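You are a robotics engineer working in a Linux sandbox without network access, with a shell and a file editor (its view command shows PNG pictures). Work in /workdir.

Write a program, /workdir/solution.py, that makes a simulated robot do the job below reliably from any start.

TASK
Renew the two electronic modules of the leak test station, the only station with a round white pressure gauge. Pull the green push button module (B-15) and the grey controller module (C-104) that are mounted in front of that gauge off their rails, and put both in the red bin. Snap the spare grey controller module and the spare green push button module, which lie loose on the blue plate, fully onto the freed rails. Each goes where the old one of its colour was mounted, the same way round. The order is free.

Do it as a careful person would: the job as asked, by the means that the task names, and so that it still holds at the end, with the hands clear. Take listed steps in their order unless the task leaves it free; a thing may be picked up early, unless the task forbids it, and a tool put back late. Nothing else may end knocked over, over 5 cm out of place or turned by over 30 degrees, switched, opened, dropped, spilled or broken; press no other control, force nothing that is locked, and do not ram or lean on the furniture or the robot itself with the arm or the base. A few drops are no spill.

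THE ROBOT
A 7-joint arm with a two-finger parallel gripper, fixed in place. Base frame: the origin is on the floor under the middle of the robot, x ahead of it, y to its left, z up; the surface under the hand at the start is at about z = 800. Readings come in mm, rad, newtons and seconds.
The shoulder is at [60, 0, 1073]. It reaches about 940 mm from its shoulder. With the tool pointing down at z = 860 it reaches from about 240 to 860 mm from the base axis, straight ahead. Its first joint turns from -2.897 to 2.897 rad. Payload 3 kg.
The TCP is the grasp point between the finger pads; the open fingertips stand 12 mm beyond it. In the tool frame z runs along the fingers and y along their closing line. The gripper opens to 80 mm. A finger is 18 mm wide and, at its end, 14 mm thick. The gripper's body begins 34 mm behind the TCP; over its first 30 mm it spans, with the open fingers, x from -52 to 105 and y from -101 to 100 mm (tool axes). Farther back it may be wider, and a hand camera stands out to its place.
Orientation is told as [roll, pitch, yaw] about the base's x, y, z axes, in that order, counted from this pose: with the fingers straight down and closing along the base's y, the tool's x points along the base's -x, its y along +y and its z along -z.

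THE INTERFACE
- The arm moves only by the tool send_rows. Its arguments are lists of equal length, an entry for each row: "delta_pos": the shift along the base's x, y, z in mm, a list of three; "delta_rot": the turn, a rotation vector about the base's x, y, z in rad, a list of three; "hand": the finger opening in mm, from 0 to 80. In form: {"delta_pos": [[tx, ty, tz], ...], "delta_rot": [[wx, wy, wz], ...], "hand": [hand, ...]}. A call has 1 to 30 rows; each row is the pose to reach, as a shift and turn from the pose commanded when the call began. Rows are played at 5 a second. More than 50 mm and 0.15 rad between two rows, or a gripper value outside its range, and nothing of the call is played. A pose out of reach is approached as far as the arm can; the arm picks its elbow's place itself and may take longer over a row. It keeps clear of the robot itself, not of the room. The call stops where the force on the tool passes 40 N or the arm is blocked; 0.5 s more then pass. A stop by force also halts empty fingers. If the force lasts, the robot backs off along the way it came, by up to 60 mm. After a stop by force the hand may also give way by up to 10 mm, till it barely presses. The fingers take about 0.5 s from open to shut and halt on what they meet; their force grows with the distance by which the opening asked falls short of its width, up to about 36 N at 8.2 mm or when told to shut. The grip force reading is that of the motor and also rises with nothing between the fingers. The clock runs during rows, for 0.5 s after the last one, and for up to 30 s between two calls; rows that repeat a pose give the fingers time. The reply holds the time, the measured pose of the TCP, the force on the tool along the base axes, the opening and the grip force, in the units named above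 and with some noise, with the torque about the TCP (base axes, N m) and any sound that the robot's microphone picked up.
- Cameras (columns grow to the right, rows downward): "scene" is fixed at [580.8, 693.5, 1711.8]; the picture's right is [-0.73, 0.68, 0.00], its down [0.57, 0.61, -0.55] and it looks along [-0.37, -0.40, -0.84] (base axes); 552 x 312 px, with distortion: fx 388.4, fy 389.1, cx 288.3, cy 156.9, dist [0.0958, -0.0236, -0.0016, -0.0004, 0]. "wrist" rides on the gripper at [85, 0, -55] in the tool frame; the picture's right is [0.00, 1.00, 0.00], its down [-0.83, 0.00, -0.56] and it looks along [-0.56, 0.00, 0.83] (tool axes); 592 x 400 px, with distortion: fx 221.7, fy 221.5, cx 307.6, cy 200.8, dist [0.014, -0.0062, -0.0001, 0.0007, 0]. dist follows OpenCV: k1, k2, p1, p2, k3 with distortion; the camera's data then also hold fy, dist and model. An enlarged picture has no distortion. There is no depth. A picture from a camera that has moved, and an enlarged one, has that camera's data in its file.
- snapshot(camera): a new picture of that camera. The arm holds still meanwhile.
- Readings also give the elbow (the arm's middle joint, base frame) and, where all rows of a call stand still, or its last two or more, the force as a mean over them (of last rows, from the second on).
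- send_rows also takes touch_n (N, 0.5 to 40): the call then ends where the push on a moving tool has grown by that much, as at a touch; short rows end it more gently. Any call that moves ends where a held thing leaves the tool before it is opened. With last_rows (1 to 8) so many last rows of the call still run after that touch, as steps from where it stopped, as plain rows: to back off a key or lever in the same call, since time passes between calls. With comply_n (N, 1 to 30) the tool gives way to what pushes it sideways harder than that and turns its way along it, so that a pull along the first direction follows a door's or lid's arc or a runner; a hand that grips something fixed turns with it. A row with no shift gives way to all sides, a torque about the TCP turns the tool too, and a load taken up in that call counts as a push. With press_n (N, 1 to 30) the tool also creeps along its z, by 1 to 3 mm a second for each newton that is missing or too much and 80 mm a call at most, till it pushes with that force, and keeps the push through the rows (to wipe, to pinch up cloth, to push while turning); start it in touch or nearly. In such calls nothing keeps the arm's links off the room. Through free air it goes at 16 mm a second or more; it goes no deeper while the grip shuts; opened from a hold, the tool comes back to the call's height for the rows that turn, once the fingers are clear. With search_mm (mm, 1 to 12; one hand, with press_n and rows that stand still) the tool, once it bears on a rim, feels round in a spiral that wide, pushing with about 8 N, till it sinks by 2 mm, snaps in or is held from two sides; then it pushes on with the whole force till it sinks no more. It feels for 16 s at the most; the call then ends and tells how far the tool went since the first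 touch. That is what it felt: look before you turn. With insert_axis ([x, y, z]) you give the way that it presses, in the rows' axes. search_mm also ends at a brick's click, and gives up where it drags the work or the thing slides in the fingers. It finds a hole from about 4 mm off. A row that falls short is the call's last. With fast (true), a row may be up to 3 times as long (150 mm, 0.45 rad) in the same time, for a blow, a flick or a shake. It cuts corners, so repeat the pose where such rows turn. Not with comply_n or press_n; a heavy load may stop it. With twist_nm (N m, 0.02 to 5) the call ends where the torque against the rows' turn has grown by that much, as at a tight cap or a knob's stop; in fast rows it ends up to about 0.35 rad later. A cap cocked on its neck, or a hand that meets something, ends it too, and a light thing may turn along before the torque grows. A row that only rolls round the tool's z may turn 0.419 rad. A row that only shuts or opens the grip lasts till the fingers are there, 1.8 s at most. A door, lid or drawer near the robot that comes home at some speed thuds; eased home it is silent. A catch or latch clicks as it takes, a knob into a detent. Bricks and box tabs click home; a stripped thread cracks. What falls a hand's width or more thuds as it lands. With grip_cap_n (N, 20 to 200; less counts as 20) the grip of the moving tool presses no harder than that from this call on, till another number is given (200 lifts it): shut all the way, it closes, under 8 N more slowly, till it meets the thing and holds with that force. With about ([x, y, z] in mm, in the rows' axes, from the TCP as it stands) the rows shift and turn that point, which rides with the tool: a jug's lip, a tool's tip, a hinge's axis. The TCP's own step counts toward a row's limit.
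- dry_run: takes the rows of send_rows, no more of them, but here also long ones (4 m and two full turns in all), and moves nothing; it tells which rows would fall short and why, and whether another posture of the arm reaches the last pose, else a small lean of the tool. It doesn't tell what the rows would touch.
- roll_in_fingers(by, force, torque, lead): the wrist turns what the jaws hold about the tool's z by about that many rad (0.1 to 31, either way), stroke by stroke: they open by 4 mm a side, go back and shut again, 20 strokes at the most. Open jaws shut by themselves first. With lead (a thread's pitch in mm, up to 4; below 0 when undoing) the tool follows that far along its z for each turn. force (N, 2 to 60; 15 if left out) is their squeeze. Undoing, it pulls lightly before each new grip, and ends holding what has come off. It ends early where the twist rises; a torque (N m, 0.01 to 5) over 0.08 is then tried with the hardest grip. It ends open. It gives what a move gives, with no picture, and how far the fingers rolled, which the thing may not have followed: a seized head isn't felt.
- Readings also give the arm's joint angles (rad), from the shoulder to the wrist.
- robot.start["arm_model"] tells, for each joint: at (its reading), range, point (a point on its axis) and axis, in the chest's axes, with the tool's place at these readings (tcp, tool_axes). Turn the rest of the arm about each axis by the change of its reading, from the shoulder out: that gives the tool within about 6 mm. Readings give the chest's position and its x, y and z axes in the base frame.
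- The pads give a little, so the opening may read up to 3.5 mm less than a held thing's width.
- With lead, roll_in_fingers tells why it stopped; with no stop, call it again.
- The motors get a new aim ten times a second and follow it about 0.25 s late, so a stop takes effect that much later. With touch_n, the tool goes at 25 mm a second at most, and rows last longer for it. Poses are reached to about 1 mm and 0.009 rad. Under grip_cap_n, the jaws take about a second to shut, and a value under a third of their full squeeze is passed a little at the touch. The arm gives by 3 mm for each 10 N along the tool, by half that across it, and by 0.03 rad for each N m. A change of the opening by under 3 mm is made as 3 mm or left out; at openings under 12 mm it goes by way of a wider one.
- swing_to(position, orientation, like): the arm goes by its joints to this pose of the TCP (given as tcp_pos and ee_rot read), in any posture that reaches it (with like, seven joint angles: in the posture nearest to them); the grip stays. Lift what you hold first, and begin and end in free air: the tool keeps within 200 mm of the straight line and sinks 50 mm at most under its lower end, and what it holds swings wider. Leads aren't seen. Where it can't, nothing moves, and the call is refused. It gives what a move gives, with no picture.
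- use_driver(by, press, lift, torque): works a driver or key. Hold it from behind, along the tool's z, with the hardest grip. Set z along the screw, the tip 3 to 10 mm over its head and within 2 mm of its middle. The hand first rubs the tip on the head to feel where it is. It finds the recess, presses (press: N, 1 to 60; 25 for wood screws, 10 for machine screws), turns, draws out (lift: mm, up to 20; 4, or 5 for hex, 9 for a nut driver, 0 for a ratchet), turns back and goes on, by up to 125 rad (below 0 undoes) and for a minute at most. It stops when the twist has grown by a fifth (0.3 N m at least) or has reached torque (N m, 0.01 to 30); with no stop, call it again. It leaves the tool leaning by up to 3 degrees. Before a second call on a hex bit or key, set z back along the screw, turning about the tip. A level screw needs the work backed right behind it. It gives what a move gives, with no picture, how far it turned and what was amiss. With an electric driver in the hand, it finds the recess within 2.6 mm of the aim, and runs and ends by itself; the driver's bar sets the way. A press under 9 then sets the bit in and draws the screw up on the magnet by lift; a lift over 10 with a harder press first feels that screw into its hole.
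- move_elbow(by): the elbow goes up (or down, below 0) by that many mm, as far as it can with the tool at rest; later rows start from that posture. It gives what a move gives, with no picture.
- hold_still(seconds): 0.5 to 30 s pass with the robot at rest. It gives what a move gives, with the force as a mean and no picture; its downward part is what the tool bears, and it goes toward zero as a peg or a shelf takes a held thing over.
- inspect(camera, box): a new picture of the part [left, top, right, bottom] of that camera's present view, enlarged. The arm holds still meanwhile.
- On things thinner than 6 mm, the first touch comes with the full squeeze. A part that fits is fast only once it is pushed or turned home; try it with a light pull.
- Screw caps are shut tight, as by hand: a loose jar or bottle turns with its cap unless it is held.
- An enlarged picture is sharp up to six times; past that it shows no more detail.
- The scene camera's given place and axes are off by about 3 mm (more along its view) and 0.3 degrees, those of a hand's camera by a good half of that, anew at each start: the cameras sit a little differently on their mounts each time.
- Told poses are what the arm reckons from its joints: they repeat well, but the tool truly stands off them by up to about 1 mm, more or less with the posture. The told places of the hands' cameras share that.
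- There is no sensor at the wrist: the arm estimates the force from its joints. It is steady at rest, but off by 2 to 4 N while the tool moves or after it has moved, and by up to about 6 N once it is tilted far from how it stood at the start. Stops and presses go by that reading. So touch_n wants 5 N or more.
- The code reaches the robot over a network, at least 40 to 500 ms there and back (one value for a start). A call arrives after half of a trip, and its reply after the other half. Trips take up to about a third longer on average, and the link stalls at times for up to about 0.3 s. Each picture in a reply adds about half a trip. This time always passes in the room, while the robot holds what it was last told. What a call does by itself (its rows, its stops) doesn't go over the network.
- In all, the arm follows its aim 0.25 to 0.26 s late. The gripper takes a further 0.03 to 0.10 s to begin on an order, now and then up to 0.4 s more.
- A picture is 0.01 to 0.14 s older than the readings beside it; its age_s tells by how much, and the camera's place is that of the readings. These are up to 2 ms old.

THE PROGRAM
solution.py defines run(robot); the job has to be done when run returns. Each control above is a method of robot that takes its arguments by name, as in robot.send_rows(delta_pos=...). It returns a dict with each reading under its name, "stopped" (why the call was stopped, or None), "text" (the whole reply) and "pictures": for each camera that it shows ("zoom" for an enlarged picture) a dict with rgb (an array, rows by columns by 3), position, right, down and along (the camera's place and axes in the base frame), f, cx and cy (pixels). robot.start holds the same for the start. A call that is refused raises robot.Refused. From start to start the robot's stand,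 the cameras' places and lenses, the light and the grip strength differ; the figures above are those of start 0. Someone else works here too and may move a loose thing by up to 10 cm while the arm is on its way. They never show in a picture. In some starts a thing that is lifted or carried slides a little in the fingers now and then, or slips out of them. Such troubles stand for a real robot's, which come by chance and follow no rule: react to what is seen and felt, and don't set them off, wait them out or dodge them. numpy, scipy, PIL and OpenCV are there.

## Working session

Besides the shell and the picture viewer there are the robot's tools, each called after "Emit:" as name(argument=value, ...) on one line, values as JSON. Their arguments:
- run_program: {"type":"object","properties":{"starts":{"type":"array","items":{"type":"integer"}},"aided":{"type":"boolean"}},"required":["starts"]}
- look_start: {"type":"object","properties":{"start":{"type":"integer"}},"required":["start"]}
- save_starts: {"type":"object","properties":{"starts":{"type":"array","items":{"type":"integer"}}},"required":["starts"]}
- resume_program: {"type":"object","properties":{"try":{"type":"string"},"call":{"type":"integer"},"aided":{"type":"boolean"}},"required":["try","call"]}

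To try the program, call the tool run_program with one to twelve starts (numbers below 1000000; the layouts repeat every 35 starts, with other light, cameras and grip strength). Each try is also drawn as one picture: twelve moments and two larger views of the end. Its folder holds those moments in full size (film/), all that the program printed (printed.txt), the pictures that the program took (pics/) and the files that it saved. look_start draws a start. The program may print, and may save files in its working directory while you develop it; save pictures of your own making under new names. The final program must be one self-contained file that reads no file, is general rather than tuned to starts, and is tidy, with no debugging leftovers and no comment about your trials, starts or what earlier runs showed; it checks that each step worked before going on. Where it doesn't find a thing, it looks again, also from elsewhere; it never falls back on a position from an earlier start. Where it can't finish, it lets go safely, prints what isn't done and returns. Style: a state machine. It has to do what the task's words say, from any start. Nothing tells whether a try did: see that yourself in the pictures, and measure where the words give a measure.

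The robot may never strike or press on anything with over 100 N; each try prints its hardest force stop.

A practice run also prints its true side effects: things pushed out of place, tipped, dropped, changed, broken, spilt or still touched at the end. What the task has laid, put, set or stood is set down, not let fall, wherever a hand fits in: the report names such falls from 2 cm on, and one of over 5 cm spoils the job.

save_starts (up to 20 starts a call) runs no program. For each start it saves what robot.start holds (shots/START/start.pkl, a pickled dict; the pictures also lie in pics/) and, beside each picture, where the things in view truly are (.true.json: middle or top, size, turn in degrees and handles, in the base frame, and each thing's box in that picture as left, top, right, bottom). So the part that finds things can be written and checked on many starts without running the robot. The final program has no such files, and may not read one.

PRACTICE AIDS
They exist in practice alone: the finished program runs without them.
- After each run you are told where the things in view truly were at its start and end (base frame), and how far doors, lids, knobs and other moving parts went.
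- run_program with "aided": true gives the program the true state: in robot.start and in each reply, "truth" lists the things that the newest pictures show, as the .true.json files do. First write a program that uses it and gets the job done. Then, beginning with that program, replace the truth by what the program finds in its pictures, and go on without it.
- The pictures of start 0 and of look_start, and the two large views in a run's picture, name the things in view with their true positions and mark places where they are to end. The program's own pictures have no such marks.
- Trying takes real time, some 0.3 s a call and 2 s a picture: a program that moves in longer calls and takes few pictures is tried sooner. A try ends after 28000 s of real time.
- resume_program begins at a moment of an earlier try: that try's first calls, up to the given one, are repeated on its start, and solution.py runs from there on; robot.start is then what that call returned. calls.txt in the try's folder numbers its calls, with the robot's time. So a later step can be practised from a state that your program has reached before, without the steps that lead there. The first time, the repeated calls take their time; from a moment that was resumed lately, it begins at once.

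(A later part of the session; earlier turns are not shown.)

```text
start 3: the program ran to its end; ended at 59 s after 46 calls; force stops 0; side effects: buttons spare tipped; picture: runs/011_start3/film.png
truly, at the start (base frame, mm): push button module middle [377.0, 601.0, 901.0], turned -45.0 degrees; reject bin middle [392.0, 209.0, 862.0], turned -135.0 degrees; controller module middle [294.0, 649.0, 917.0], turned -45.0 degrees; spare run switch middle [163.0, 467.0, 887.0], turned to 0.0 degrees (shut 0.0, open 70.0); controller module middle [153.0, 479.0, 841.0], turned -45.0 degrees; leak test run switch middle [304.0, 638.0, 963.0], turned to 70.0 degrees (shut 0.0, open 70.0); spare start button middle [232.0, 392.0, 843.0], slid to -0.0 (shut 0.0, open 3.0); leak test data plug middle [233.0, 655.0, 917.0], turned -45.0 degrees; spare stop button middle [248.0, 376.0, 843.0], slid to -0.0 (shut 0.0, open 3.0); push button module middle [254.0, 382.0, 825.0], turned -45.0 degrees; leak test data cable middle [215.0, 617.0, 847.0]; leak test start button middle [355.0, 611.0, 920.0], slid to -0.0 (shut 0.0, open 3.0); leak test stop button middle [371.0, 595.0, 920.0], slid to -0.0 (shut 0.0, open 3.0)
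truly, at the end (base frame, mm): leak test button rail middle [379.0, 603.0, 878.0], turned -45.0 degrees; push button module middle [355.0, 229.0, 829.0], turned -135.0 degrees; reject bin middle [392.0, 209.0, 862.0], turned -135.0 degrees; leak test controller rail middle [298.0, 653.0, 878.0], turned -45.0 degrees; controller module middle [294.0, 649.0, 917.0], turned -45.0 degrees; leak test run switch middle [304.0, 638.0, 963.0], turned to 70.0 degrees (shut 0.0, open 70.0); valve lead middle [462.0, 687.0, 939.0]; switch lead middle [552.0, 700.0, 993.0]; leak test data plug middle [233.0, 655.0, 917.0], turned -45.0 degrees; pressure knob middle [446.0, 805.0, 1080.0], turned to 225.0 degrees (shut 0.0, open 270.0); gauging run switch middle [549.0, 450.0, 963.0], turned to 70.0 degrees (shut 0.0, open 70.0); controller module middle [539.0, 461.0, 917.0], turned -45.0 degrees; gauging data cable middle [418.0, 425.0, 855.0]; leak test data cable middle [215.0, 617.0, 847.0]; push button module middle [243.0, 460.0, 824.0], turned -107.0 degrees; index table middle [692.0, 595.0, 997.0], turned to 0.0 degrees (shut 0.0, open 360.0)
truly, parts that move: spare run switch turns from 0 (shut) to 70 (open) degrees: 0 at the start, 0 to 0 on the way, 0 at the end; leak test run switch turns from 0 (shut) to 70 (open) degrees: 70 at the start, 70 to 70 on the way, 70 at the end; spare start button slides from 0 (shut) to 3 (open) mm: -0 at the start, -0 to -0 on the way, -0 at the end; spare stop button slides from 0 (shut) to 3 (open) mm: -0 at the start, -0 to -0 on the way, -0 at the end; leak test start button slides from 0 (shut) to 3 (open) mm: -0 at the start, -0 to -0 on the way, -0 at the end; leak test stop button slides from 0 (shut) to 3 (open) mm: -0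 at the start, -0 to -0 on the way, -0 at the end; gauging run switch turns from 0 (shut) to 70 (open) degrees: 70 at the start, 70 to 70 on the way, 70 at the end; pressure knob turns from 0 (shut) to 270 (open) degrees: 225 at the start, 225 to 225 on the way, 225 at the end
B grip t 14.0 p [382.6, 595.4, 900.4] rot [0.0, 0.002, 2.351] F [-2.0, -2.4, -0.7] T [-0.03, 0.1, 0.06] w 70.6 gf 40.0 stop None
   ! [383. 596. 914.] 16.7 [383.6, 596.6, 913.2] 70.6 None ['heard: pop']
lifted t 18.2 p [382.2, 595.4, 975.8] rot [0.004, -0.003, 2.351] F [2.0, -0.9, -5.3] T [0.1, 0.37, -0.06] w 70.6 gf 40.0 stop None
    push button module [236.0, 460.0, 975.0] -45.0 0 [951.0, 1000.0]
carried t 20.0 p [241.2, 454.2, 974.9] rot [0.002, 0.003, 2.358] F [1.5, 1.1, -3.7] T [-0.19, 0.45, 0.2] w 70.6 gf 40.1 stop None
bin [392.0, 209.0, 862.0] -135.0
    push button module [357.0, 231.0, 981.0] -135.0 22 [942.0, 1021.0]
    reject bin [392.0, 209.0, 862.0] -135.0 0 [800.0, 925.0]
bin touch t 28.8 p [351.3, 225.9, 843.8] rot [-0.003, 0.384, 0.778] F [-0.3, -0.8, -1.2] T [-0.04, 0.26, -0.05] w 70.6 gf 39.4 stop stopped in row 9: the force on the tool changed by as much as was asked; the commanded pose now lies on the row's line, as far along as the tool got
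    push button module [357.0, 231.0, 841.0] -135.0 22 [802.0, 880.0]
    push button module [355.0, 229.0, 829.0] -135.0 0 [804.0, 853.0]
    reject bin [392.0, 209.0, 862.0] -135.0 0 [800.0, 925.0]
spare ([254.0, 382.0, 825.0], -45.0)
    push button module [254.0, 382.0, 825.0] -45.0 0 [800.0, 849.0]
spare grip t 45.0 p [259.4, 375.7, 824.0] rot [-0.002, -0.003, 2.354] F [0.7, -0.4, -1.3] T [-0.04, 0.15, 0.05] w 70.6 gf 40.4 stop None
   ! [383. 596. 975.] 52.0 [342.8, 556.2, 975.6] 0.0 stopped in row 4: the held thing left the tool; the commanded pose is now the measured one ['heard: click']
over rail t 55.2 p [382.8, 595.6, 909.2] rot [0.0, 0.002, 2.353] F [0.3, 0.8, -1.8] T [-0.16, 0.12, 0.15] w 0.0 gf 31.5 stop None
LOST

start 4: the program ran to its end; ended at 156 s after 108 calls; force stops 0; side effects: none; picture: runs/011_start4/film.png
truly, at the start (base frame, mm): leak test button rail middle [344.0, 568.0, 878.0], turned -45.0 degrees; push button module middle [342.0, 565.0, 901.0], turned -45.0 degrees; reject bin middle [357.0, 173.0, 862.0], turned -135.0 degrees; leak test controller rail middle [263.0, 618.0, 878.0], turned -45.0 degrees; controller module middle [259.0, 614.0, 917.0], turned -45.0 degrees; gauging run switch middle [514.0, 414.0, 963.0], turned to 70.0 degrees (shut 0.0, open 70.0); gauging data plug middle [443.0, 432.0, 917.0], turned -45.0 degrees; gauging data cable middle [383.0, 389.0, 855.0]; spare stop button middle [213.0, 340.0, 843.0], slid to -0.0 (shut 0.0, open 3.0); controller module middle [504.0, 426.0, 917.0], turned -45.0 degrees; gauging start button middle [549.0, 379.0, 920.0], slid to -0.0 (shut 0.0, open 3.0); gauging stop button middle [566.0, 362.0, 920.0], slid to -0.0 (shut 0.0, open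 3.0); spare start button middle [196.0, 356.0, 843.0], slid to -0.0 (shut 0.0, open 3.0); push button module middle [219.0, 346.0, 825.0], turned -45.0 degrees; push button module middle [572.0, 368.0, 901.0], turned -45.0 degrees; spare run switch middle [128.0, 432.0, 887.0], turned to 0.0 degrees (shut 0.0, open 70.0)
truly, at the end (base frame, mm): push button module middle [321.0, 193.0, 829.0], turned -135.0 degrees; reject bin middle [357.0, 173.0, 862.0], turned -135.0 degrees; leak test controller rail middle [263.0, 618.0, 878.0], turned -45.0 degrees; controller module middle [394.0, 131.0, 845.0], turned -135.0 degrees; spare run switch middle [268.0, 603.0, 963.0], turned to 0.0 degrees (shut 0.0, open 70.0); controller module middle [258.0, 614.0, 917.0], turned -45.0 degrees; spare start button middle [319.0, 576.0, 920.0], slid to -0.0 (shut 0.0, open 3.0); leak test data plug middle [198.0, 620.0, 917.0], turned -45.0 degrees; spare stop button middle [335.0, 560.0, 920.0], slid to -0.0 (shut 0.0, open 3.0); push button module middle [341.0, 566.0, 901.0], turned -45.0 degrees; pressure knob middle [411.0, 770.0, 1080.0], turned to 225.0 degrees (shut 0.0, open 270.0); valve lead middle [427.0, 652.0, 939.0]; leak test data cable middle [180.0, 582.0, 847.0]; gauging data cable middle [383.0, 389.0, 855.0]; gauging run switch middle [514.0, 414.0, 963.0], turned to 70.0 degrees (shut 0.0, open 70.0); controller module middle [504.0, 426.0, 917.0], turned -45.0 degrees
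truly, parts that move: gauging run switch turns from 0 (shut) to 70 (open) degrees: 70 at the start, 70 to 70 on the way, 70 at the end; spare stop button slides from 0 (shut) to 3 (open) mm: -0 at the start, -0 to -0 on the way, -0 at the end; gauging start button slides from 0 (shut) to 3 (open) mm: -0 at the start, -0 to -0 on the way, -0 at the end; gauging stop button slides from 0 (shut) to 3 (open) mm: -0 at the start, -0 to -0 on the way, -0 at the end; spare start button slides from 0 (shut) to 3 (open) mm: -0 at the start, -0 to -0 on the way, -0 at the end; spare run switch turns from 0 (shut) to 70 (open) degrees: 0 at the start, 0 to 0 on the way, 0 at the end; leak test run switch turns from 0 (shut) to 70 (open) degrees: 70 at the start, 70 to 70 on the way, 70 at the end; leak test stop button slides from 0 (shut) to 3 (open) mm: -0 at the start, -0 to -0 on the way, -0 at the end
 340.2, 823.8] rot [-0.004, 0.003, 2.354] F [-0.4, 0.3, 1.5] T [-0.07, 0.04, 0.25] w 70.7 gf 27.1 stop None
    push button module [341.0, 566.0, 910.0] -45.0 0 [885.0, 934.0]
over rail t 62.4 p [347.1, 560.0, 908.4] rot [0.0, 0.0, 2.356] F [-2.1, 2.6, 1.0] T [-0.35, -0.32, 0.29] w 70.7 gf 26.6 stop None
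   ! [346. 560. 893.] 70.5 [346.6, 560.2, 900.0] 70.7 None ['heard: snap']
  peck 0 0 [-0.3  0.4  4.8] [-0.1  0.5  0.6] [-5.4, -1.2, 13.4]
    push button module [341.0, 566.0, 901.0] -45.0 0 [876.0, 926.0]
B done True
C grip t 88.4 p [261.1, 614.6, 942.1] rot [-0.004, -0.002, 2.365] F [-0.5, 0.4, 2.5] T [-0.03, -0.14, 0.4] w 64.0 gf 27.4 stop None
   ! [261. 615. 956.] 91.7 [261.5, 614.4, 956.0] 64.0 None ['heard: pop']
lifted t 93.3 p [261.2, 614.4, 1017.4] rot [0.007, -0.005, 2.354] F [-0.6, 1.8, -1.7] T [-0.42, -0.07, -0.12] w 64.0 gf 26.5 stop None
    controller module [117.0, 472.0, 992.0] -46.0 0 [951.0, 1033.0]
    controller module [118.0, 443.0, 841.0] -45.0 0 [800.0, 881.0]
carried t 95.2 p [119.0, 473.2, 1016.6] rot [-0.004, -0.002, 2.353] F [-1.1, 2.0, -1.2] T [-0.36, -0.06, -0.01] w 64.0 gf 26.9 stop None
bin [357.0, 173.0, 862.0] -135.0
    reject bin [357.0, 173.0, 862.0] -135.0 0 [800.0, 925.0]
    controller module [385.0, 139.0, 1001.0] -135.0 15 [953.0, 1050.0]
bin touch t 105.0 p [382.0, 141.1, 873.8] rot [-0.263, 0.002, 0.785] F [-0.7, 0.0, -0.1] T [-0.11, -0.06, 0.13] w 64.0 gf 27.1 stop stopped in row 9: the force on the tool changed by as much as was asked; the commanded pose now lies on the row's line, as far along as the tool got
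    controller module [386.0, 139.0, 849.0] -135.0 15 [800.0, 897.0]
    reject bin [357.0, 173.0, 862.0] -135.0 0 [800.0, 925.0]
    controller module [394.0, 131.0, 845.0] -135.0 0 [804.0, 885.0]
spare ([118.0, 443.0, 841.0], -45.0)
    controller module [118.0, 443.0, 841.0] -45.0 0 [800.0, 881.0]
spare grip t 122.5 p [120.2, 444.7, 866.1] rot [-0.003, 0.005, 2.354] F [-1.0, 0.8, 0.9] T [-0.1, -0.29, 0.39] w 64.0 gf 27.2 stop None
    controller module [259.0, 614.0, 925.0] -44.0 0 [884.0, 966.0]
over rail t 133.2 p [261.4, 615.0, 950.7] rot [-0.004, 0.0, 2.367] F [-1.2, -0.2, -2.6] T [-0.1, -0.13, 0.2] w 64.0 gf 27.0 stop None
  peck 0 0 [-0.1  0.7  5. ] [-0.1  0.8  2.8] [-3.9, -4.9, 16.2]
   ! [261. 615. 934.] 148.3 [260.4, 615.8, 942.1] 64.0 None ['heard: snap']
  peck 1 0 [0.1 0.8 2.9] [0.4 1.3 0. ] [-4.0, -2.1, 22.5]
    controller module [258.0, 614.0, 917.0] -45.0 0 [876.0, 958.0]
C done True

start 5: the program ran to its end; ended at 171 s after 108 calls; force stops 0; side effects: none; picture: runs/011_start5/film.png
truly, at the start (base frame, mm): push button module middle [342.0, 636.0, 901.0], turned -45.0 degrees; reject bin middle [357.0, 244.0, 862.0], turned -135.0 degrees; controller module middle [259.0, 684.0, 917.0], turned -45.0 degrees; light sensor stand middle [664.0, 384.0, 1021.0], turned -45.0 degrees; gauging stop button middle [566.0, 433.0, 920.0], slid to -0.0 (shut 0.0, open 3.0); metal sensor stand middle [774.0, 233.0, 1032.0], turned -45.0 degrees; gauging run switch middle [514.0, 485.0, 963.0], turned to 70.0 degrees (shut 0.0, open 70.0); gauging start button middle [549.0, 449.0, 920.0], slid to -0.0 (shut 0.0, open 3.0); push button module middle [572.0, 439.0, 901.0], turned -45.0 degrees; controller module middle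 [504.0, 496.0, 917.0], turned -45.0 degrees; gauging data plug middle [443.0, 502.0, 917.0], turned -45.0 degrees; gauging data cable middle [383.0, 460.0, 855.0]
truly, at the end (base frame, mm): push button module middle [321.0, 264.0, 829.0], turned -135.0 degrees; reject bin middle [357.0, 244.0, 862.0], turned -135.0 degrees; leak test controller rail middle [263.0, 688.0, 878.0], turned -45.0 degrees; controller module middle [393.0, 202.0, 845.0], turned -135.0 degrees; spare run switch middle [268.0, 674.0, 963.0], turned to 0.0 degrees (shut 0.0, open 70.0); controller module middle [258.0, 685.0, 917.0], turned -45.0 degrees; spare start button middle [319.0, 646.0, 920.0], slid to -0.0 (shut 0.0, open 3.0); leak test data plug middle [198.0, 690.0, 917.0], turned -45.0 degrees; spare stop button middle [335.0, 630.0, 920.0], slid to -0.0 (shut 0.0, open 3.0); push button module middle [341.0, 636.0, 901.0], turned -45.0 degrees; pressure knob middle [411.0, 841.0, 1080.0], turned to 225.0 degrees (shut 0.0, open 270.0); valve lead middle [427.0, 722.0, 939.0]; leak test data cable middle [180.0, 653.0, 847.0]; switch lead middle [517.0, 736.0, 993.0]; test ram middle [542.0, 709.0, 1006.0], slid to -0.0 (shut 0.0, open 36.0); gauging data plug middle [443.0, 502.0, 917.0], turned -45.0 degrees
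truly, parts that move: gauging stop button slides from 0 (shut) to 3 (open) mm: -0 at the start, -0 to -0 on the way, -0 at the end; gauging run switch turns from 0 (shut) to 70 (open) degrees: 70 at the start, 70 to 70 on the way, 70 at the end; gauging start button slides from 0 (shut) to 3 (open) mm: -0 at the start, -0 to -0 on the way, -0 at the end; leak test run switch turns from 0 (shut) to 70 (open) degrees: 70 at the start, 70 to 70 on the way, 70 at the end; spare run switch turns from 0 (shut) to 70 (open) degrees: 0 at the start, 0 to 0 on the way, 0 at the end; leak test stop button slides from 0 (shut) to 3 (open) mm: -0 at the start, -0 to -0 on the way, -0 at the end; leak test start button slides from 0 (shut) to 3 (open) mm: -0 at the start, -0 to -0 on the way, -0 at the end; spare start button slides from 0 (shut) to 3 (open) mm: -0 at the start, -0 to -0 on the way, -0 at the end
6.0 p [224.9, 411.3, 823.8] rot [0.0, -0.002, 2.356] F [0.2, 2.0, 1.4] T [-0.33, 0.21, 0.06] w 70.8 gf 22.4 stop None
    push button module [341.0, 636.0, 910.0] -45.0 0 [885.0, 935.0]
over rail t 68.3 p [347.3, 630.3, 909.4] rot [0.0, -0.005, 2.356] F [-0.8, 1.3, -1.9] T [-0.23, 0.06, 0.1] w 70.8 gf 21.9 stop None
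   ! [348. 630. 894.] 77.2 [347.4, 630.7, 900.5] 70.8 None ['heard: snap']
  peck 0 0 [ 0.1 -0.1  4.4] [0.1 0.4 0.2] [-1.9, -3.7, 10.3]
    push button module [341.0, 636.0, 901.0] -45.0 0 [876.0, 926.0]
B done True
C grip t 96.2 p [261.5, 685.5, 942.6] rot [-0.005, -0.007, 2.353] F [1.4, 3.8, 1.3] T [-0.19, -0.12, 0.13] w 63.8 gf 21.9 stop None
   ! [261. 686. 956.] 99.7 [260.1, 685.5, 955.2] 63.8 None ['heard: pop']
lifted t 101.5 p [261.9, 685.1, 1017.6] rot [-0.004, 0.0, 2.362] F [-0.6, 2.1, -3.4] T [-0.26, -0.03, -0.04] w 63.8 gf 22.2 stop None
    controller module [117.0, 543.0, 991.0] -45.0 0 [950.0, 1032.0]
    controller module [118.0, 514.0, 841.0] -45.0 0 [800.0, 881.0]
carried t 103.8 p [119.8, 544.1, 1016.7] rot [0.004, 0.002, 2.351] F [0.1, 3.6, -0.9] T [-0.47, 0.18, 0.03] w 63.8 gf 22.5 stop None
bin [357.0, 244.0, 862.0] -135.0
    reject bin [357.0, 244.0, 862.0] -135.0 0 [800.0, 925.0]
    controller module [385.0, 210.0, 1001.0] -135.0 15 [952.0, 1049.0]
bin touch t 114.2 p [381.3, 212.3, 874.2] rot [-0.264, -0.002, 0.785] F [-0.2, 2.3, -2.2] T [-0.36, 0.15, 0.04] w 63.8 gf 22.2 stop stopped in row 9: the force on the tool changed by as much as was asked; the commanded pose now lies on the row's line, as far along as the tool got
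    controller module [384.0, 210.0, 849.0] -135.0 15 [800.0, 897.0]
    reject bin [357.0, 244.0, 862.0] -135.0 0 [800.0, 925.0]
    controller module [393.0, 202.0, 845.0] -135.0 0 [804.0, 885.0]
spare ([118.0, 514.0, 841.0], -45.0)
    controller module [118.0, 514.0, 841.0] -45.0 0 [800.0, 881.0]
spare grip t 133.6 p [120.0, 515.4, 865.5] rot [0.0, 0.004, 2.354] F [0.4, 1.1, -0.3] T [-0.12, 0.29, 0.1] w 63.8 gf 22.0 stop None
    controller module [259.0, 684.0, 927.0] -45.0 0 [885.0, 968.0]
over rail t 145.7 p [261.6, 685.6, 951.8] rot [-0.004, -0.004, 2.356] F [-0.7, 2.7, -2.6] T [-0.42, -0.04, 0.09] w 63.8 gf 22.1 stop None
  peck 0 0 [0.  1.  3.9] [0.1 0.4 1.6] [-0.8, -1.4, 13.2]
   ! [261. 686. 933.] 161.6 [260.5, 686.6, 941.7] 63.8 None ['heard: snap']
  peck 1 0 [0.3 0.7 1.8] [ 0.1  1.5 -0.9] [1.5, -1.3, 16.0]
    controller module [258.0, 685.0, 917.0] -45.0 0 [876.0, 958.0]
C done True

start 6: the program ran to its end; ended at 148 s after 104 calls; force stops 0; side effects: none; picture: runs/011_start6/film.png
truly, at the start (base frame, mm): leak test button rail middle [695.0, 108.0, 878.0], turned -90.0 degrees; push button module middle [692.0, 108.0, 901.0], turned -90.0 degrees; reject bin middle [425.0, -180.0, 862.0], turned 180.0 degrees; controller module middle [667.0, 200.0, 917.0], turned -90.0 degrees; spare run switch middle [446.0, 165.0, 887.0], turned to 0.0 degrees (shut 0.0, open 70.0); controller module middle [447.0, 180.0, 841.0], turned -90.0 degrees; leak test data plug middle [628.0, 248.0, 917.0], turned -90.0 degrees; leak test run switch middle [666.0, 185.0, 963.0], turned to 70.0 degrees (shut 0.0, open 70.0); spare start button middle [441.0, 63.0, 843.0], slid to -0.0 (shut 0.0, open 3.0); leak test data cable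 middle [589.0, 234.0, 847.0]; spare stop button middle [441.0, 40.0, 843.0], slid to -0.0 (shut 0.0, open 3.0)
truly, at the end (base frame, mm): leak test button rail middle [695.0, 108.0, 878.0], turned -90.0 degrees; push button module middle [412.0, -140.0, 829.0], turned 180.0 degrees; reject bin middle [425.0, -180.0, 862.0], turned 180.0 degrees; leak test controller rail middle [673.0, 200.0, 878.0], turned -90.0 degrees; controller module middle [419.0, -235.0, 845.0], turned 180.0 degrees; spare run switch middle [664.0, 186.0, 963.0], turned to 0.0 degrees (shut 0.0, open 70.0); controller module middle [666.0, 201.0, 917.0], turned -90.0 degrees; spare start button middle [683.0, 132.0, 919.0], slid to -0.0 (shut 0.0, open 3.0); leak test data plug middle [628.0, 248.0, 917.0], turned -90.0 degrees; spare stop button middle [683.0, 109.0, 919.0], slid to -0.0 (shut 0.0, open 3.0); push button module middle [691.0, 109.0, 901.0], turned -90.0 degrees; pressure knob middle [885.0, 204.0, 1080.0], turned to 225.0 degrees (shut 0.0, open 270.0); valve lead middle [813.0, 109.0, 939.0]; leak test data cable middle [589.0, 234.0, 847.0]; gauging data plug middle [668.0, -58.0, 917.0], turned -90.0 degrees; gauging data cable middle [596.0, -45.0, 855.0]
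truly, parts that move: spare run switch turns from 0 (shut) to 70 (open) degrees: 0 at the start, 0 to 0 on the way, 0 at the end; leak test run switch turns from 0 (shut) to 70 (open) degrees: 70 at the start, 70 to 70 on the way, 70 at the end; spare start button slides from 0 (shut) to 3 (open) mm: -0 at the start, -0 to -0 on the way, -0 at the end; spare stop button slides from 0 (shut) to 3 (open) mm: -0 at the start, -0 to -0 on the way, -0 at the end; leak test stop button slides from 0 (shut) to 3 (open) mm: -0 at the start, -0 to -0 on the way, -0 at the end; leak test start button slides from 0 (shut) to 3 (open) mm: -0 at the start, -0 to -0 on the way, -0 at the end; gauging run switch turns from 0 (shut) to 70 (open) degrees: 70 at the start, 70 to 70 on the way, 70 at the end; pressure knob turns from 0 (shut) to 270 (open) degrees: 225 at the start, 225 to 225 on the way, 225 at the end
.0, 825.0] -90.0 0 [800.0, 849.0]
spare grip t 49.6 p [449.5, 32.2, 823.7] rot [0.0, -0.005, 1.574] F [-0.1, -2.2, 0.3] T [0.16, -0.21, 0.21] w 70.8 gf 22.8 stop None
    push button module [691.0, 109.0, 910.0] -90.0 0 [885.0, 935.0]
over rail t 61.8 p [691.9, 100.5, 909.8] rot [-0.004, -0.007, 1.569] F [0.8, -0.5, 0.5] T [0.06, -0.01, 0.1] w 70.8 gf 23.0 stop None
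   ! [692. 101. 893.] 69.6 [691.8, 101.3, 900.0] 70.8 None ['heard: snap']
  peck 0 0 [-0.4  0.3  4. ] [-0.2  0.5 -0.2] [-4.7, -1.7, 14.6]
    push button module [691.0, 109.0, 901.0] -90.0 1 [876.0, 926.0]
B done True
C grip t 86.3 p [669.7, 200.6, 942.1] rot [-0.001, -0.001, 1.573] F [-0.7, -0.7, 0.6] T [0.13, -0.28, -0.01] w 64.0 gf 23.0 stop None
   ! [670. 200. 956.] 89.3 [669.3, 200.1, 955.2] 64.0 None ['heard: pop']
lifted t 90.9 p [669.0, 199.9, 1017.3] rot [-0.001, 0.003, 1.573] F [0.6, -1.0, -3.1] T [0.2, 0.14, 0.09] w 64.0 gf 22.9 stop None
    controller module [466.0, 200.0, 992.0] -90.0 1 [951.0, 1034.0]
    controller module [447.0, 180.0, 841.0] -90.0 0 [800.0, 881.0]
carried t 92.7 p [469.6, 199.8, 1016.3] rot [-0.004, 0.002, 1.564] F [0.6, -1.3, -2.1] T [0.05, 0.11, 0.08] w 64.0 gf 22.5 stop None
bin [425.0, -180.0, 862.0] 180.0
    reject bin [425.0, -180.0, 862.0] 180.0 0 [800.0, 925.0]
    controller module [419.0, -223.0, 1002.0] -180.0 15 [953.0, 1050.0]
bin touch t 102.4 p [420.3, -220.1, 873.4] rot [-0.262, 0.0, -0.005] F [-3.3, -1.1, 3.2] T [0.4, -0.24, -0.02] w 64.0 gf 22.5 stop stopped in row 10: the force on the tool changed by as much as was asked; the commanded pose now lies on the row's line, as far along as the tool got
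    controller module [419.0, -223.0, 849.0] 180.0 16 [800.0, 898.0]
    reject bin [425.0, -180.0, 862.0] 180.0 0 [800.0, 925.0]
    controller module [419.0, -235.0, 845.0] 180.0 0 [804.0, 885.0]
spare ([447.0, 180.0, 841.0], -90.0)
    controller module [447.0, 180.0, 841.0] -90.0 0 [800.0, 881.0]
spare grip t 119.9 p [449.5, 180.5, 866.2] rot [0.0, -0.002, 1.567] F [-0.1, -1.4, 2.4] T [0.26, -0.11, 0.2] w 64.0 gf 23.1 stop None
    controller module [667.0, 200.0, 926.0] -90.0 0 [885.0, 967.0]
over rail t 131.7 p [670.3, 201.1, 951.4] rot [-0.002, 0.0, 1.574] F [-1.1, -1.2, -1.4] T [0.19, -0.23, -0.01] w 64.0 gf 23.1 stop None
   ! [669. 201. 935.] 139.6 [669.5, 201.5, 943.2] 64.0 None ['heard: snap']
  peck 0 0 [-0.5  0.3  4.2] [-0.2  0.9  1.1] [-4.6, -3.0, 13.2]
    controller module [666.0, 201.0, 917.0] -90.0 1 [876.0, 959.0]
C done True

start 7: the program ran to its end; ended at 146 s after 112 calls; force stops 0; side effects: none; picture: runs/011_start7/film.png
truly, at the start (base frame, mm): leak test button rail middle [380.0, 603.0, 878.0], turned -45.0 degrees; push button module middle [377.0, 601.0, 901.0], turned -45.0 degrees; reject bin middle [392.0, 209.0, 862.0], turned -135.0 degrees; controller module middle [295.0, 649.0, 917.0], turned -45.0 degrees; spare run switch middle [163.0, 467.0, 887.0], turned to 0.0 degrees (shut 0.0, open 70.0); controller module middle [153.0, 479.0, 841.0], turned -45.0 degrees
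truly, at the end (base frame, mm): push button module middle [355.0, 228.0, 829.0], turned -135.0 degrees; reject bin middle [392.0, 209.0, 862.0], turned -135.0 degrees; leak test controller rail middle [299.0, 653.0, 878.0], turned -45.0 degrees; controller module middle [426.0, 169.0, 845.0], turned -135.0 degrees; spare run switch middle [304.0, 638.0, 963.0], turned to 0.0 degrees (shut 0.0, open 70.0); controller module middle [294.0, 649.0, 917.0], turned -45.0 degrees; spare start button middle [354.0, 612.0, 919.0], slid to -0.0 (shut 0.0, open 3.0); leak test data plug middle [233.0, 655.0, 917.0], turned -45.0 degrees; spare stop button middle [370.0, 596.0, 919.0], slid to -0.0 (shut 0.0, open 3.0); push button module middle [376.0, 602.0, 901.0], turned -45.0 degrees; valve lead middle [462.0, 687.0, 939.0]; leak test data cable middle [215.0, 617.0, 847.0]; switch lead middle [553.0, 700.0, 993.0]; test ram middle [578.0, 674.0, 1006.0], slid to -0.0 (shut 0.0, open 36.0); gauging data plug middle [478.0, 467.0, 917.0], turned -45.0 degrees; gauging data cable middle [418.0, 425.0, 855.0]
truly, parts that move: spare run switch turns from 0 (shut) to 70 (open) degrees: 0 at the start, 0 to 0 on the way, 0 at the end; leak test run switch turns from 0 (shut) to 70 (open) degrees: 70 at the start, 70 to 70 on the way, 70 at the end; leak test stop button slides from 0 (shut) to 3 (open) mm: -0 at the start, -0 to -0 on the way, -0 at the end; leak test start button slides from 0 (shut) to 3 (open) mm: -0 at the start, -0 to -0 on the way, -0 at the end; spare start button slides from 0 (shut) to 3 (open) mm: -0 at the start, -0 to -0 on the way, -0 at the end; spare stop button slides from 0 (shut) to 3 (open) mm: -0 at the start, -0 to -0 on the way, -0 at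 the end; gauging run switch turns from 0 (shut) to 70 (open) degrees: 70 at the start, 70 to 70 on the way, 70 at the end; pressure knob turns from 0 (shut) to 270 (open) degrees: 225 at the start, 225 to 225 on the way, 225 at the end
0.15, 0.12] w 70.7 gf 41.5 stop None
    push button module [376.0, 602.0, 910.0] -45.0 0 [884.0, 935.0]
over rail t 55.0 p [381.0, 595.8, 909.5] rot [-0.005, 0.005, 2.363] F [-1.7, 0.8, -1.0] T [-0.16, -0.18, -0.02] w 70.7 gf 41.6 stop None
  peck 0 0 [-0.2  0.2  4.5] [-0.   0.1  2.4] [-5.1, -7.8, 15.3]
   ! [381. 596. 892.] 68.6 [381.0, 596.1, 900.4] 70.7 None ['heard: snap']
  peck 1 0 [-0.1  0.4  2.5] [-0.1  0.6  0. ] [-5.0, -10.9, 15.6]
    push button module [376.0, 602.0, 901.0] -45.0 0 [876.0, 926.0]
B done True
C grip t 83.4 p [296.0, 650.4, 942.2] rot [-0.002, 0.0, 2.358] F [0.4, -1.1, 0.1] T [0.03, -0.06, 0.11] w 63.8 gf 42.0 stop None
   ! [296. 651. 956.] 86.0 [296.2, 651.2, 955.1] 63.8 None ['heard: pop']
lifted t 87.5 p [296.8, 650.2, 1018.1] rot [0.002, 0.004, 2.358] F [-2.7, -2.7, -2.5] T [0.21, -0.36, -0.07] w 63.8 gf 42.0 stop None
    controller module [153.0, 508.0, 992.0] -45.0 0 [951.0, 1033.0]
    controller module [153.0, 479.0, 841.0] -45.0 0 [800.0, 881.0]
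carried t 90.1 p [155.0, 509.4, 1016.6] rot [0.002, 0.002, 2.358] F [-0.4, -0.5, -2.0] T [0.05, -0.06, -0.03] w 63.8 gf 42.2 stop None
bin [392.0, 209.0, 862.0] -135.0
    reject bin [392.0, 209.0, 862.0] -135.0 0 [800.0, 925.0]
    controller module [421.0, 174.0, 1002.0] -135.0 15 [953.0, 1051.0]
bin touch t 99.2 p [417.2, 177.6, 873.5] rot [-0.258, 0.002, 0.787] F [-1.2, -1.2, -3.4] T [-0.07, -0.19, 0.07] w 63.8 gf 41.9 stop stopped in row 10: the force on the tool changed by as much as was asked; the commanded pose now lies on the row's line, as far along as the tool got
    controller module [420.0, 175.0, 849.0] -135.0 15 [800.0, 897.0]
    reject bin [392.0, 209.0, 862.0] -135.0 0 [800.0, 925.0]
    controller module [426.0, 169.0, 845.0] -135.0 0 [804.0, 885.0]
spare ([153.0, 479.0, 841.0], -45.0)
    controller module [153.0, 479.0, 841.0] -45.0 0 [800.0, 881.0]
spare grip t 115.3 p [154.8, 480.3, 865.4] rot [-0.005, -0.002, 2.351] F [-1.2, -1.3, 0.3] T [0.04, -0.18, 0.14] w 63.9 gf 42.0 stop None
    controller module [296.0, 648.0, 927.0] -45.0 0 [886.0, 967.0]
over rail t 125.1 p [296.7, 650.2, 951.5] rot [-0.002, -0.002, 2.358] F [-1.2, -0.8, -2.5] T [-0.06, -0.27, -0.03] w 63.9 gf 42.2 stop None
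  peck 0 0 [0.  0.  4.6] [0.1 0.1 2.4] [-3.5, -5.4, 15.0]
   ! [296. 651. 934.] 138.8 [295.1, 651.9, 941.7] 63.9 None ['heard: snap']
  peck 1 0 [0.4 1.1 2.4] [ 0.4  1.7 -0.5] [0.5, -6.3, 14.3]
    controller module [294.0, 649.0, 917.0] -45.0 0 [876.0, 958.0]
C done True

start 8: the program ran to its end; ended at 154 s after 108 calls; force stops 0; side effects: none; picture: runs/011_start8/film.png
truly, at the start (base frame, mm): push button module middle [342.0, 565.0, 901.0], turned -45.0 degrees; reject bin middle [357.0, 173.0, 862.0], turned -135.0 degrees; leak test controller rail middle [263.0, 618.0, 878.0], turned -45.0 degrees; controller module middle [259.0, 613.0, 917.0], turned -45.0 degrees; leak test run switch middle [269.0, 602.0, 963.0], turned to 70.0 degrees (shut 0.0, open 70.0); leak test stop button middle [336.0, 559.0, 920.0], slid to -0.0 (shut 0.0, open 3.0); leak test start button middle [320.0, 576.0, 920.0], slid to -0.0 (shut 0.0, open 3.0); gauging data plug middle [443.0, 431.0, 917.0], turned -45.0 degrees; gauging run switch middle [514.0, 414.0, 963.0], turned to 70.0 degrees (shut 0.0, open 70.0); controller module middle [504.0, 425.0, 917.0], turned -45.0 degrees; leak test data plug middle [198.0, 619.0, 917.0], turned -45.0 degrees; valve lead middle [427.0, 652.0, 939.0]; spare run switch middle [128.0, 432.0, 887.0], turned to 0.0 degrees (shut 0.0, open 70.0); gauging data cable middle [383.0, 389.0, 855.0]; pressure knob middle [411.0, 770.0, 1080.0], turned to 225.0 degrees (shut 0.0, open 270.0); switch lead middle [517.0, 665.0, 993.0]
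truly, at the end (base frame, mm): push button module middle [320.0, 193.0, 829.0], turned -135.0 degrees; reject bin middle [357.0, 173.0, 862.0], turned -135.0 degrees; leak test controller rail middle [263.0, 618.0, 878.0], turned -45.0 degrees; controller module middle [393.0, 132.0, 845.0], turned -135.0 degrees; spare run switch middle [269.0, 602.0, 963.0], turned to 0.0 degrees (shut 0.0, open 70.0); controller module middle [259.0, 614.0, 917.0], turned -45.0 degrees; spare start button middle [319.0, 576.0, 920.0], slid to -0.0 (shut 0.0, open 3.0); leak test data plug middle [198.0, 619.0, 917.0], turned -45.0 degrees; spare stop button middle [335.0, 560.0, 920.0], slid to -0.0 (shut 0.0, open 3.0); push button module middle [341.0, 566.0, 901.0], turned -45.0 degrees; pressure knob middle [411.0, 770.0, 1080.0], turned to 225.0 degrees (shut 0.0, open 270.0); valve lead middle [427.0, 652.0, 939.0]; leak test data cable middle [180.0, 582.0, 847.0]; gauging data plug middle [443.0, 431.0, 917.0], turned -45.0 degrees; gauging data cable middle [383.0, 389.0, 855.0]; controller module middle [504.0, 425.0, 917.0], turned -45.0 degrees
truly, parts that move: leak test run switch turns from 0 (shut) to 70 (open) degrees: 70 at the start, 70 to 70 on the way, 70 at the end; leak test stop button slides from 0 (shut) to 3 (open) mm: -0 at the start, -0 to -0 on the way, -0 at the end; leak test start button slides from 0 (shut) to 3 (open) mm: -0 at the start, -0 to -0 on the way, -0 at the end; gauging run switch turns from 0 (shut) to 70 (open) degrees: 70 at the start, 70 to 70 on the way, 70 at the end; spare run switch turns from 0 (shut) to 70 (open) degrees: 0 at the start, 0 to 0 on the way, 0 at the end; pressure knob turns from 0 (shut) to 270 (open)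 degrees: 225 at the start, 225 to 225 on the way, 225 at the end; spare start button slides from 0 (shut) to 3 (open) mm: -0 at the start, -0 to -0 on the way, -0 at the end; spare stop button slides from 0 (shut) to 3 (open) mm: -0 at the start, -0 to -0 on the way, -0 at the end
[225.3, 339.8, 823.7] rot [-0.003, 0.0, 2.358] F [-0.3, 0.4, 0.3] T [0.04, -0.14, 0.15] w 70.8 gf 23.0 stop None
    push button module [341.0, 566.0, 910.0] -45.0 0 [885.0, 935.0]
over rail t 61.4 p [347.0, 560.4, 909.6] rot [-0.005, 0.002, 2.357] F [-0.1, -0.2, -0.8] T [0.14, -0.04, 0.05] w 70.8 gf 22.6 stop None
   ! [348. 560. 894.] 69.4 [347.3, 560.0, 900.3] 70.8 None ['heard: snap']
  peck 0 0 [-0.1 -0.4  4. ] [-0.1  0.1 -0.3] [-1.9, -1.3, 12.9]
    push button module [341.0, 566.0, 901.0] -45.0 1 [876.0, 927.0]
B done True
C grip t 86.5 p [262.0, 615.0, 942.8] rot [0.0, 0.007, 2.356] F [0.2, 0.3, 2.2] T [0.1, -0.03, 0.02] w 63.8 gf 22.7 stop None
   ! [261. 615. 956.] 89.7 [261.0, 613.6, 954.9] 63.8 None ['heard: pop']
lifted t 91.3 p [261.6, 614.6, 1017.7] rot [0.0, -0.002, 2.356] F [0.1, 0.3, -2.7] T [-0.04, -0.09, -0.08] w 63.8 gf 23.0 stop None
    controller module [117.0, 472.0, 991.0] -45.0 0 [950.0, 1032.0]
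    controller module [118.0, 443.0, 841.0] -45.0 0 [800.0, 881.0]
carried t 93.3 p [119.4, 473.4, 1017.1] rot [0.0, -0.002, 2.356] F [0.5, 0.4, -1.2] T [0.06, 0.07, 0.0] w 63.8 gf 23.5 stop None
bin [357.0, 173.0, 862.0] -135.0
    reject bin [357.0, 173.0, 862.0] -135.0 0 [800.0, 925.0]
    controller module [385.0, 139.0, 1001.0] -135.0 15 [952.0, 1049.0]
bin touch t 103.2 p [382.3, 141.7, 874.4] rot [-0.256, 0.004, 0.779] F [-0.3, 0.8, 0.0] T [-0.04, -0.12, 0.03] w 63.8 gf 22.6 stop stopped in row 9: the force on the tool changed by as much as was asked; the commanded pose now lies on the row's line, as far along as the tool got
    controller module [385.0, 140.0, 849.0] -135.0 15 [800.0, 897.0]
    reject bin [357.0, 173.0, 862.0] -135.0 0 [800.0, 925.0]
    controller module [393.0, 132.0, 845.0] -135.0 0 [804.0, 885.0]
spare ([118.0, 443.0, 841.0], -45.0)
    controller module [118.0, 443.0, 841.0] -45.0 0 [800.0, 881.0]
spare grip t 120.3 p [119.7, 445.1, 866.9] rot [0.002, 0.002, 2.356] F [0.5, -0.1, 3.9] T [0.01, 0.03, 0.12] w 63.8 gf 22.9 stop None
    controller module [260.0, 613.0, 926.0] -45.0 1 [884.0, 967.0]
over rail t 131.1 p [261.7, 615.2, 951.6] rot [-0.001, 0.01, 2.356] F [-0.1, -1.1, -0.6] T [0.17, -0.07, 0.13] w 63.8 gf 22.6 stop None
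  peck 0 0 [ 0.6 -0.6  5.8] [ 0.9 -0.5  5.7] [-1.8, -5.4, 17.9]
   ! [261. 616. 939.] 143.4 [260.5, 616.3, 943.3] 63.8 None ['heard: snap']
  peck 1 0 [-0.1  2.   0.5] [-0.1  1.3 -0.1] [-0.3, -10.9, 32.7]
    controller module [259.0, 614.0, 917.0] -45.0 0 [876.0, 958.0]
C done True

start 9: the program ran to its end; ended at 144 s after 116 calls; force stops 0; side effects: none; picture: runs/011_start9/film.png
truly, at the start (base frame, mm): push button module middle [342.0, 636.0, 901.0], turned -45.0 degrees; reject bin middle [357.0, 244.0, 862.0], turned -135.0 degrees; controller module middle [259.0, 684.0, 917.0], turned -45.0 degrees; spare run switch middle [128.0, 503.0, 887.0], turned to 0.0 degrees (shut 0.0, open 70.0); controller module middle [118.0, 514.0, 841.0], turned -45.0 degrees; spare start button middle [196.0, 427.0, 843.0], slid to -0.0 (shut 0.0, open 3.0); leak test run switch middle [269.0, 673.0, 963.0], turned to 70.0 degrees (shut 0.0, open 70.0); leak test data plug middle [198.0, 690.0, 917.0], turned -45.0 degrees; spare stop button middle [213.0, 411.0, 843.0], slid to -0.0 (shut 0.0, open 3.0); leak test data cable middle [180.0, 653.0, 847.0]; push button module middle [219.0, 417.0, 825.0], turned -45.0 degrees; leak test start button middle [319.0, 646.0, 920.0], slid to -0.0 (shut 0.0, open 3.0); leak test stop button middle [336.0, 630.0, 920.0], slid to -0.0 (shut 0.0, open 3.0)
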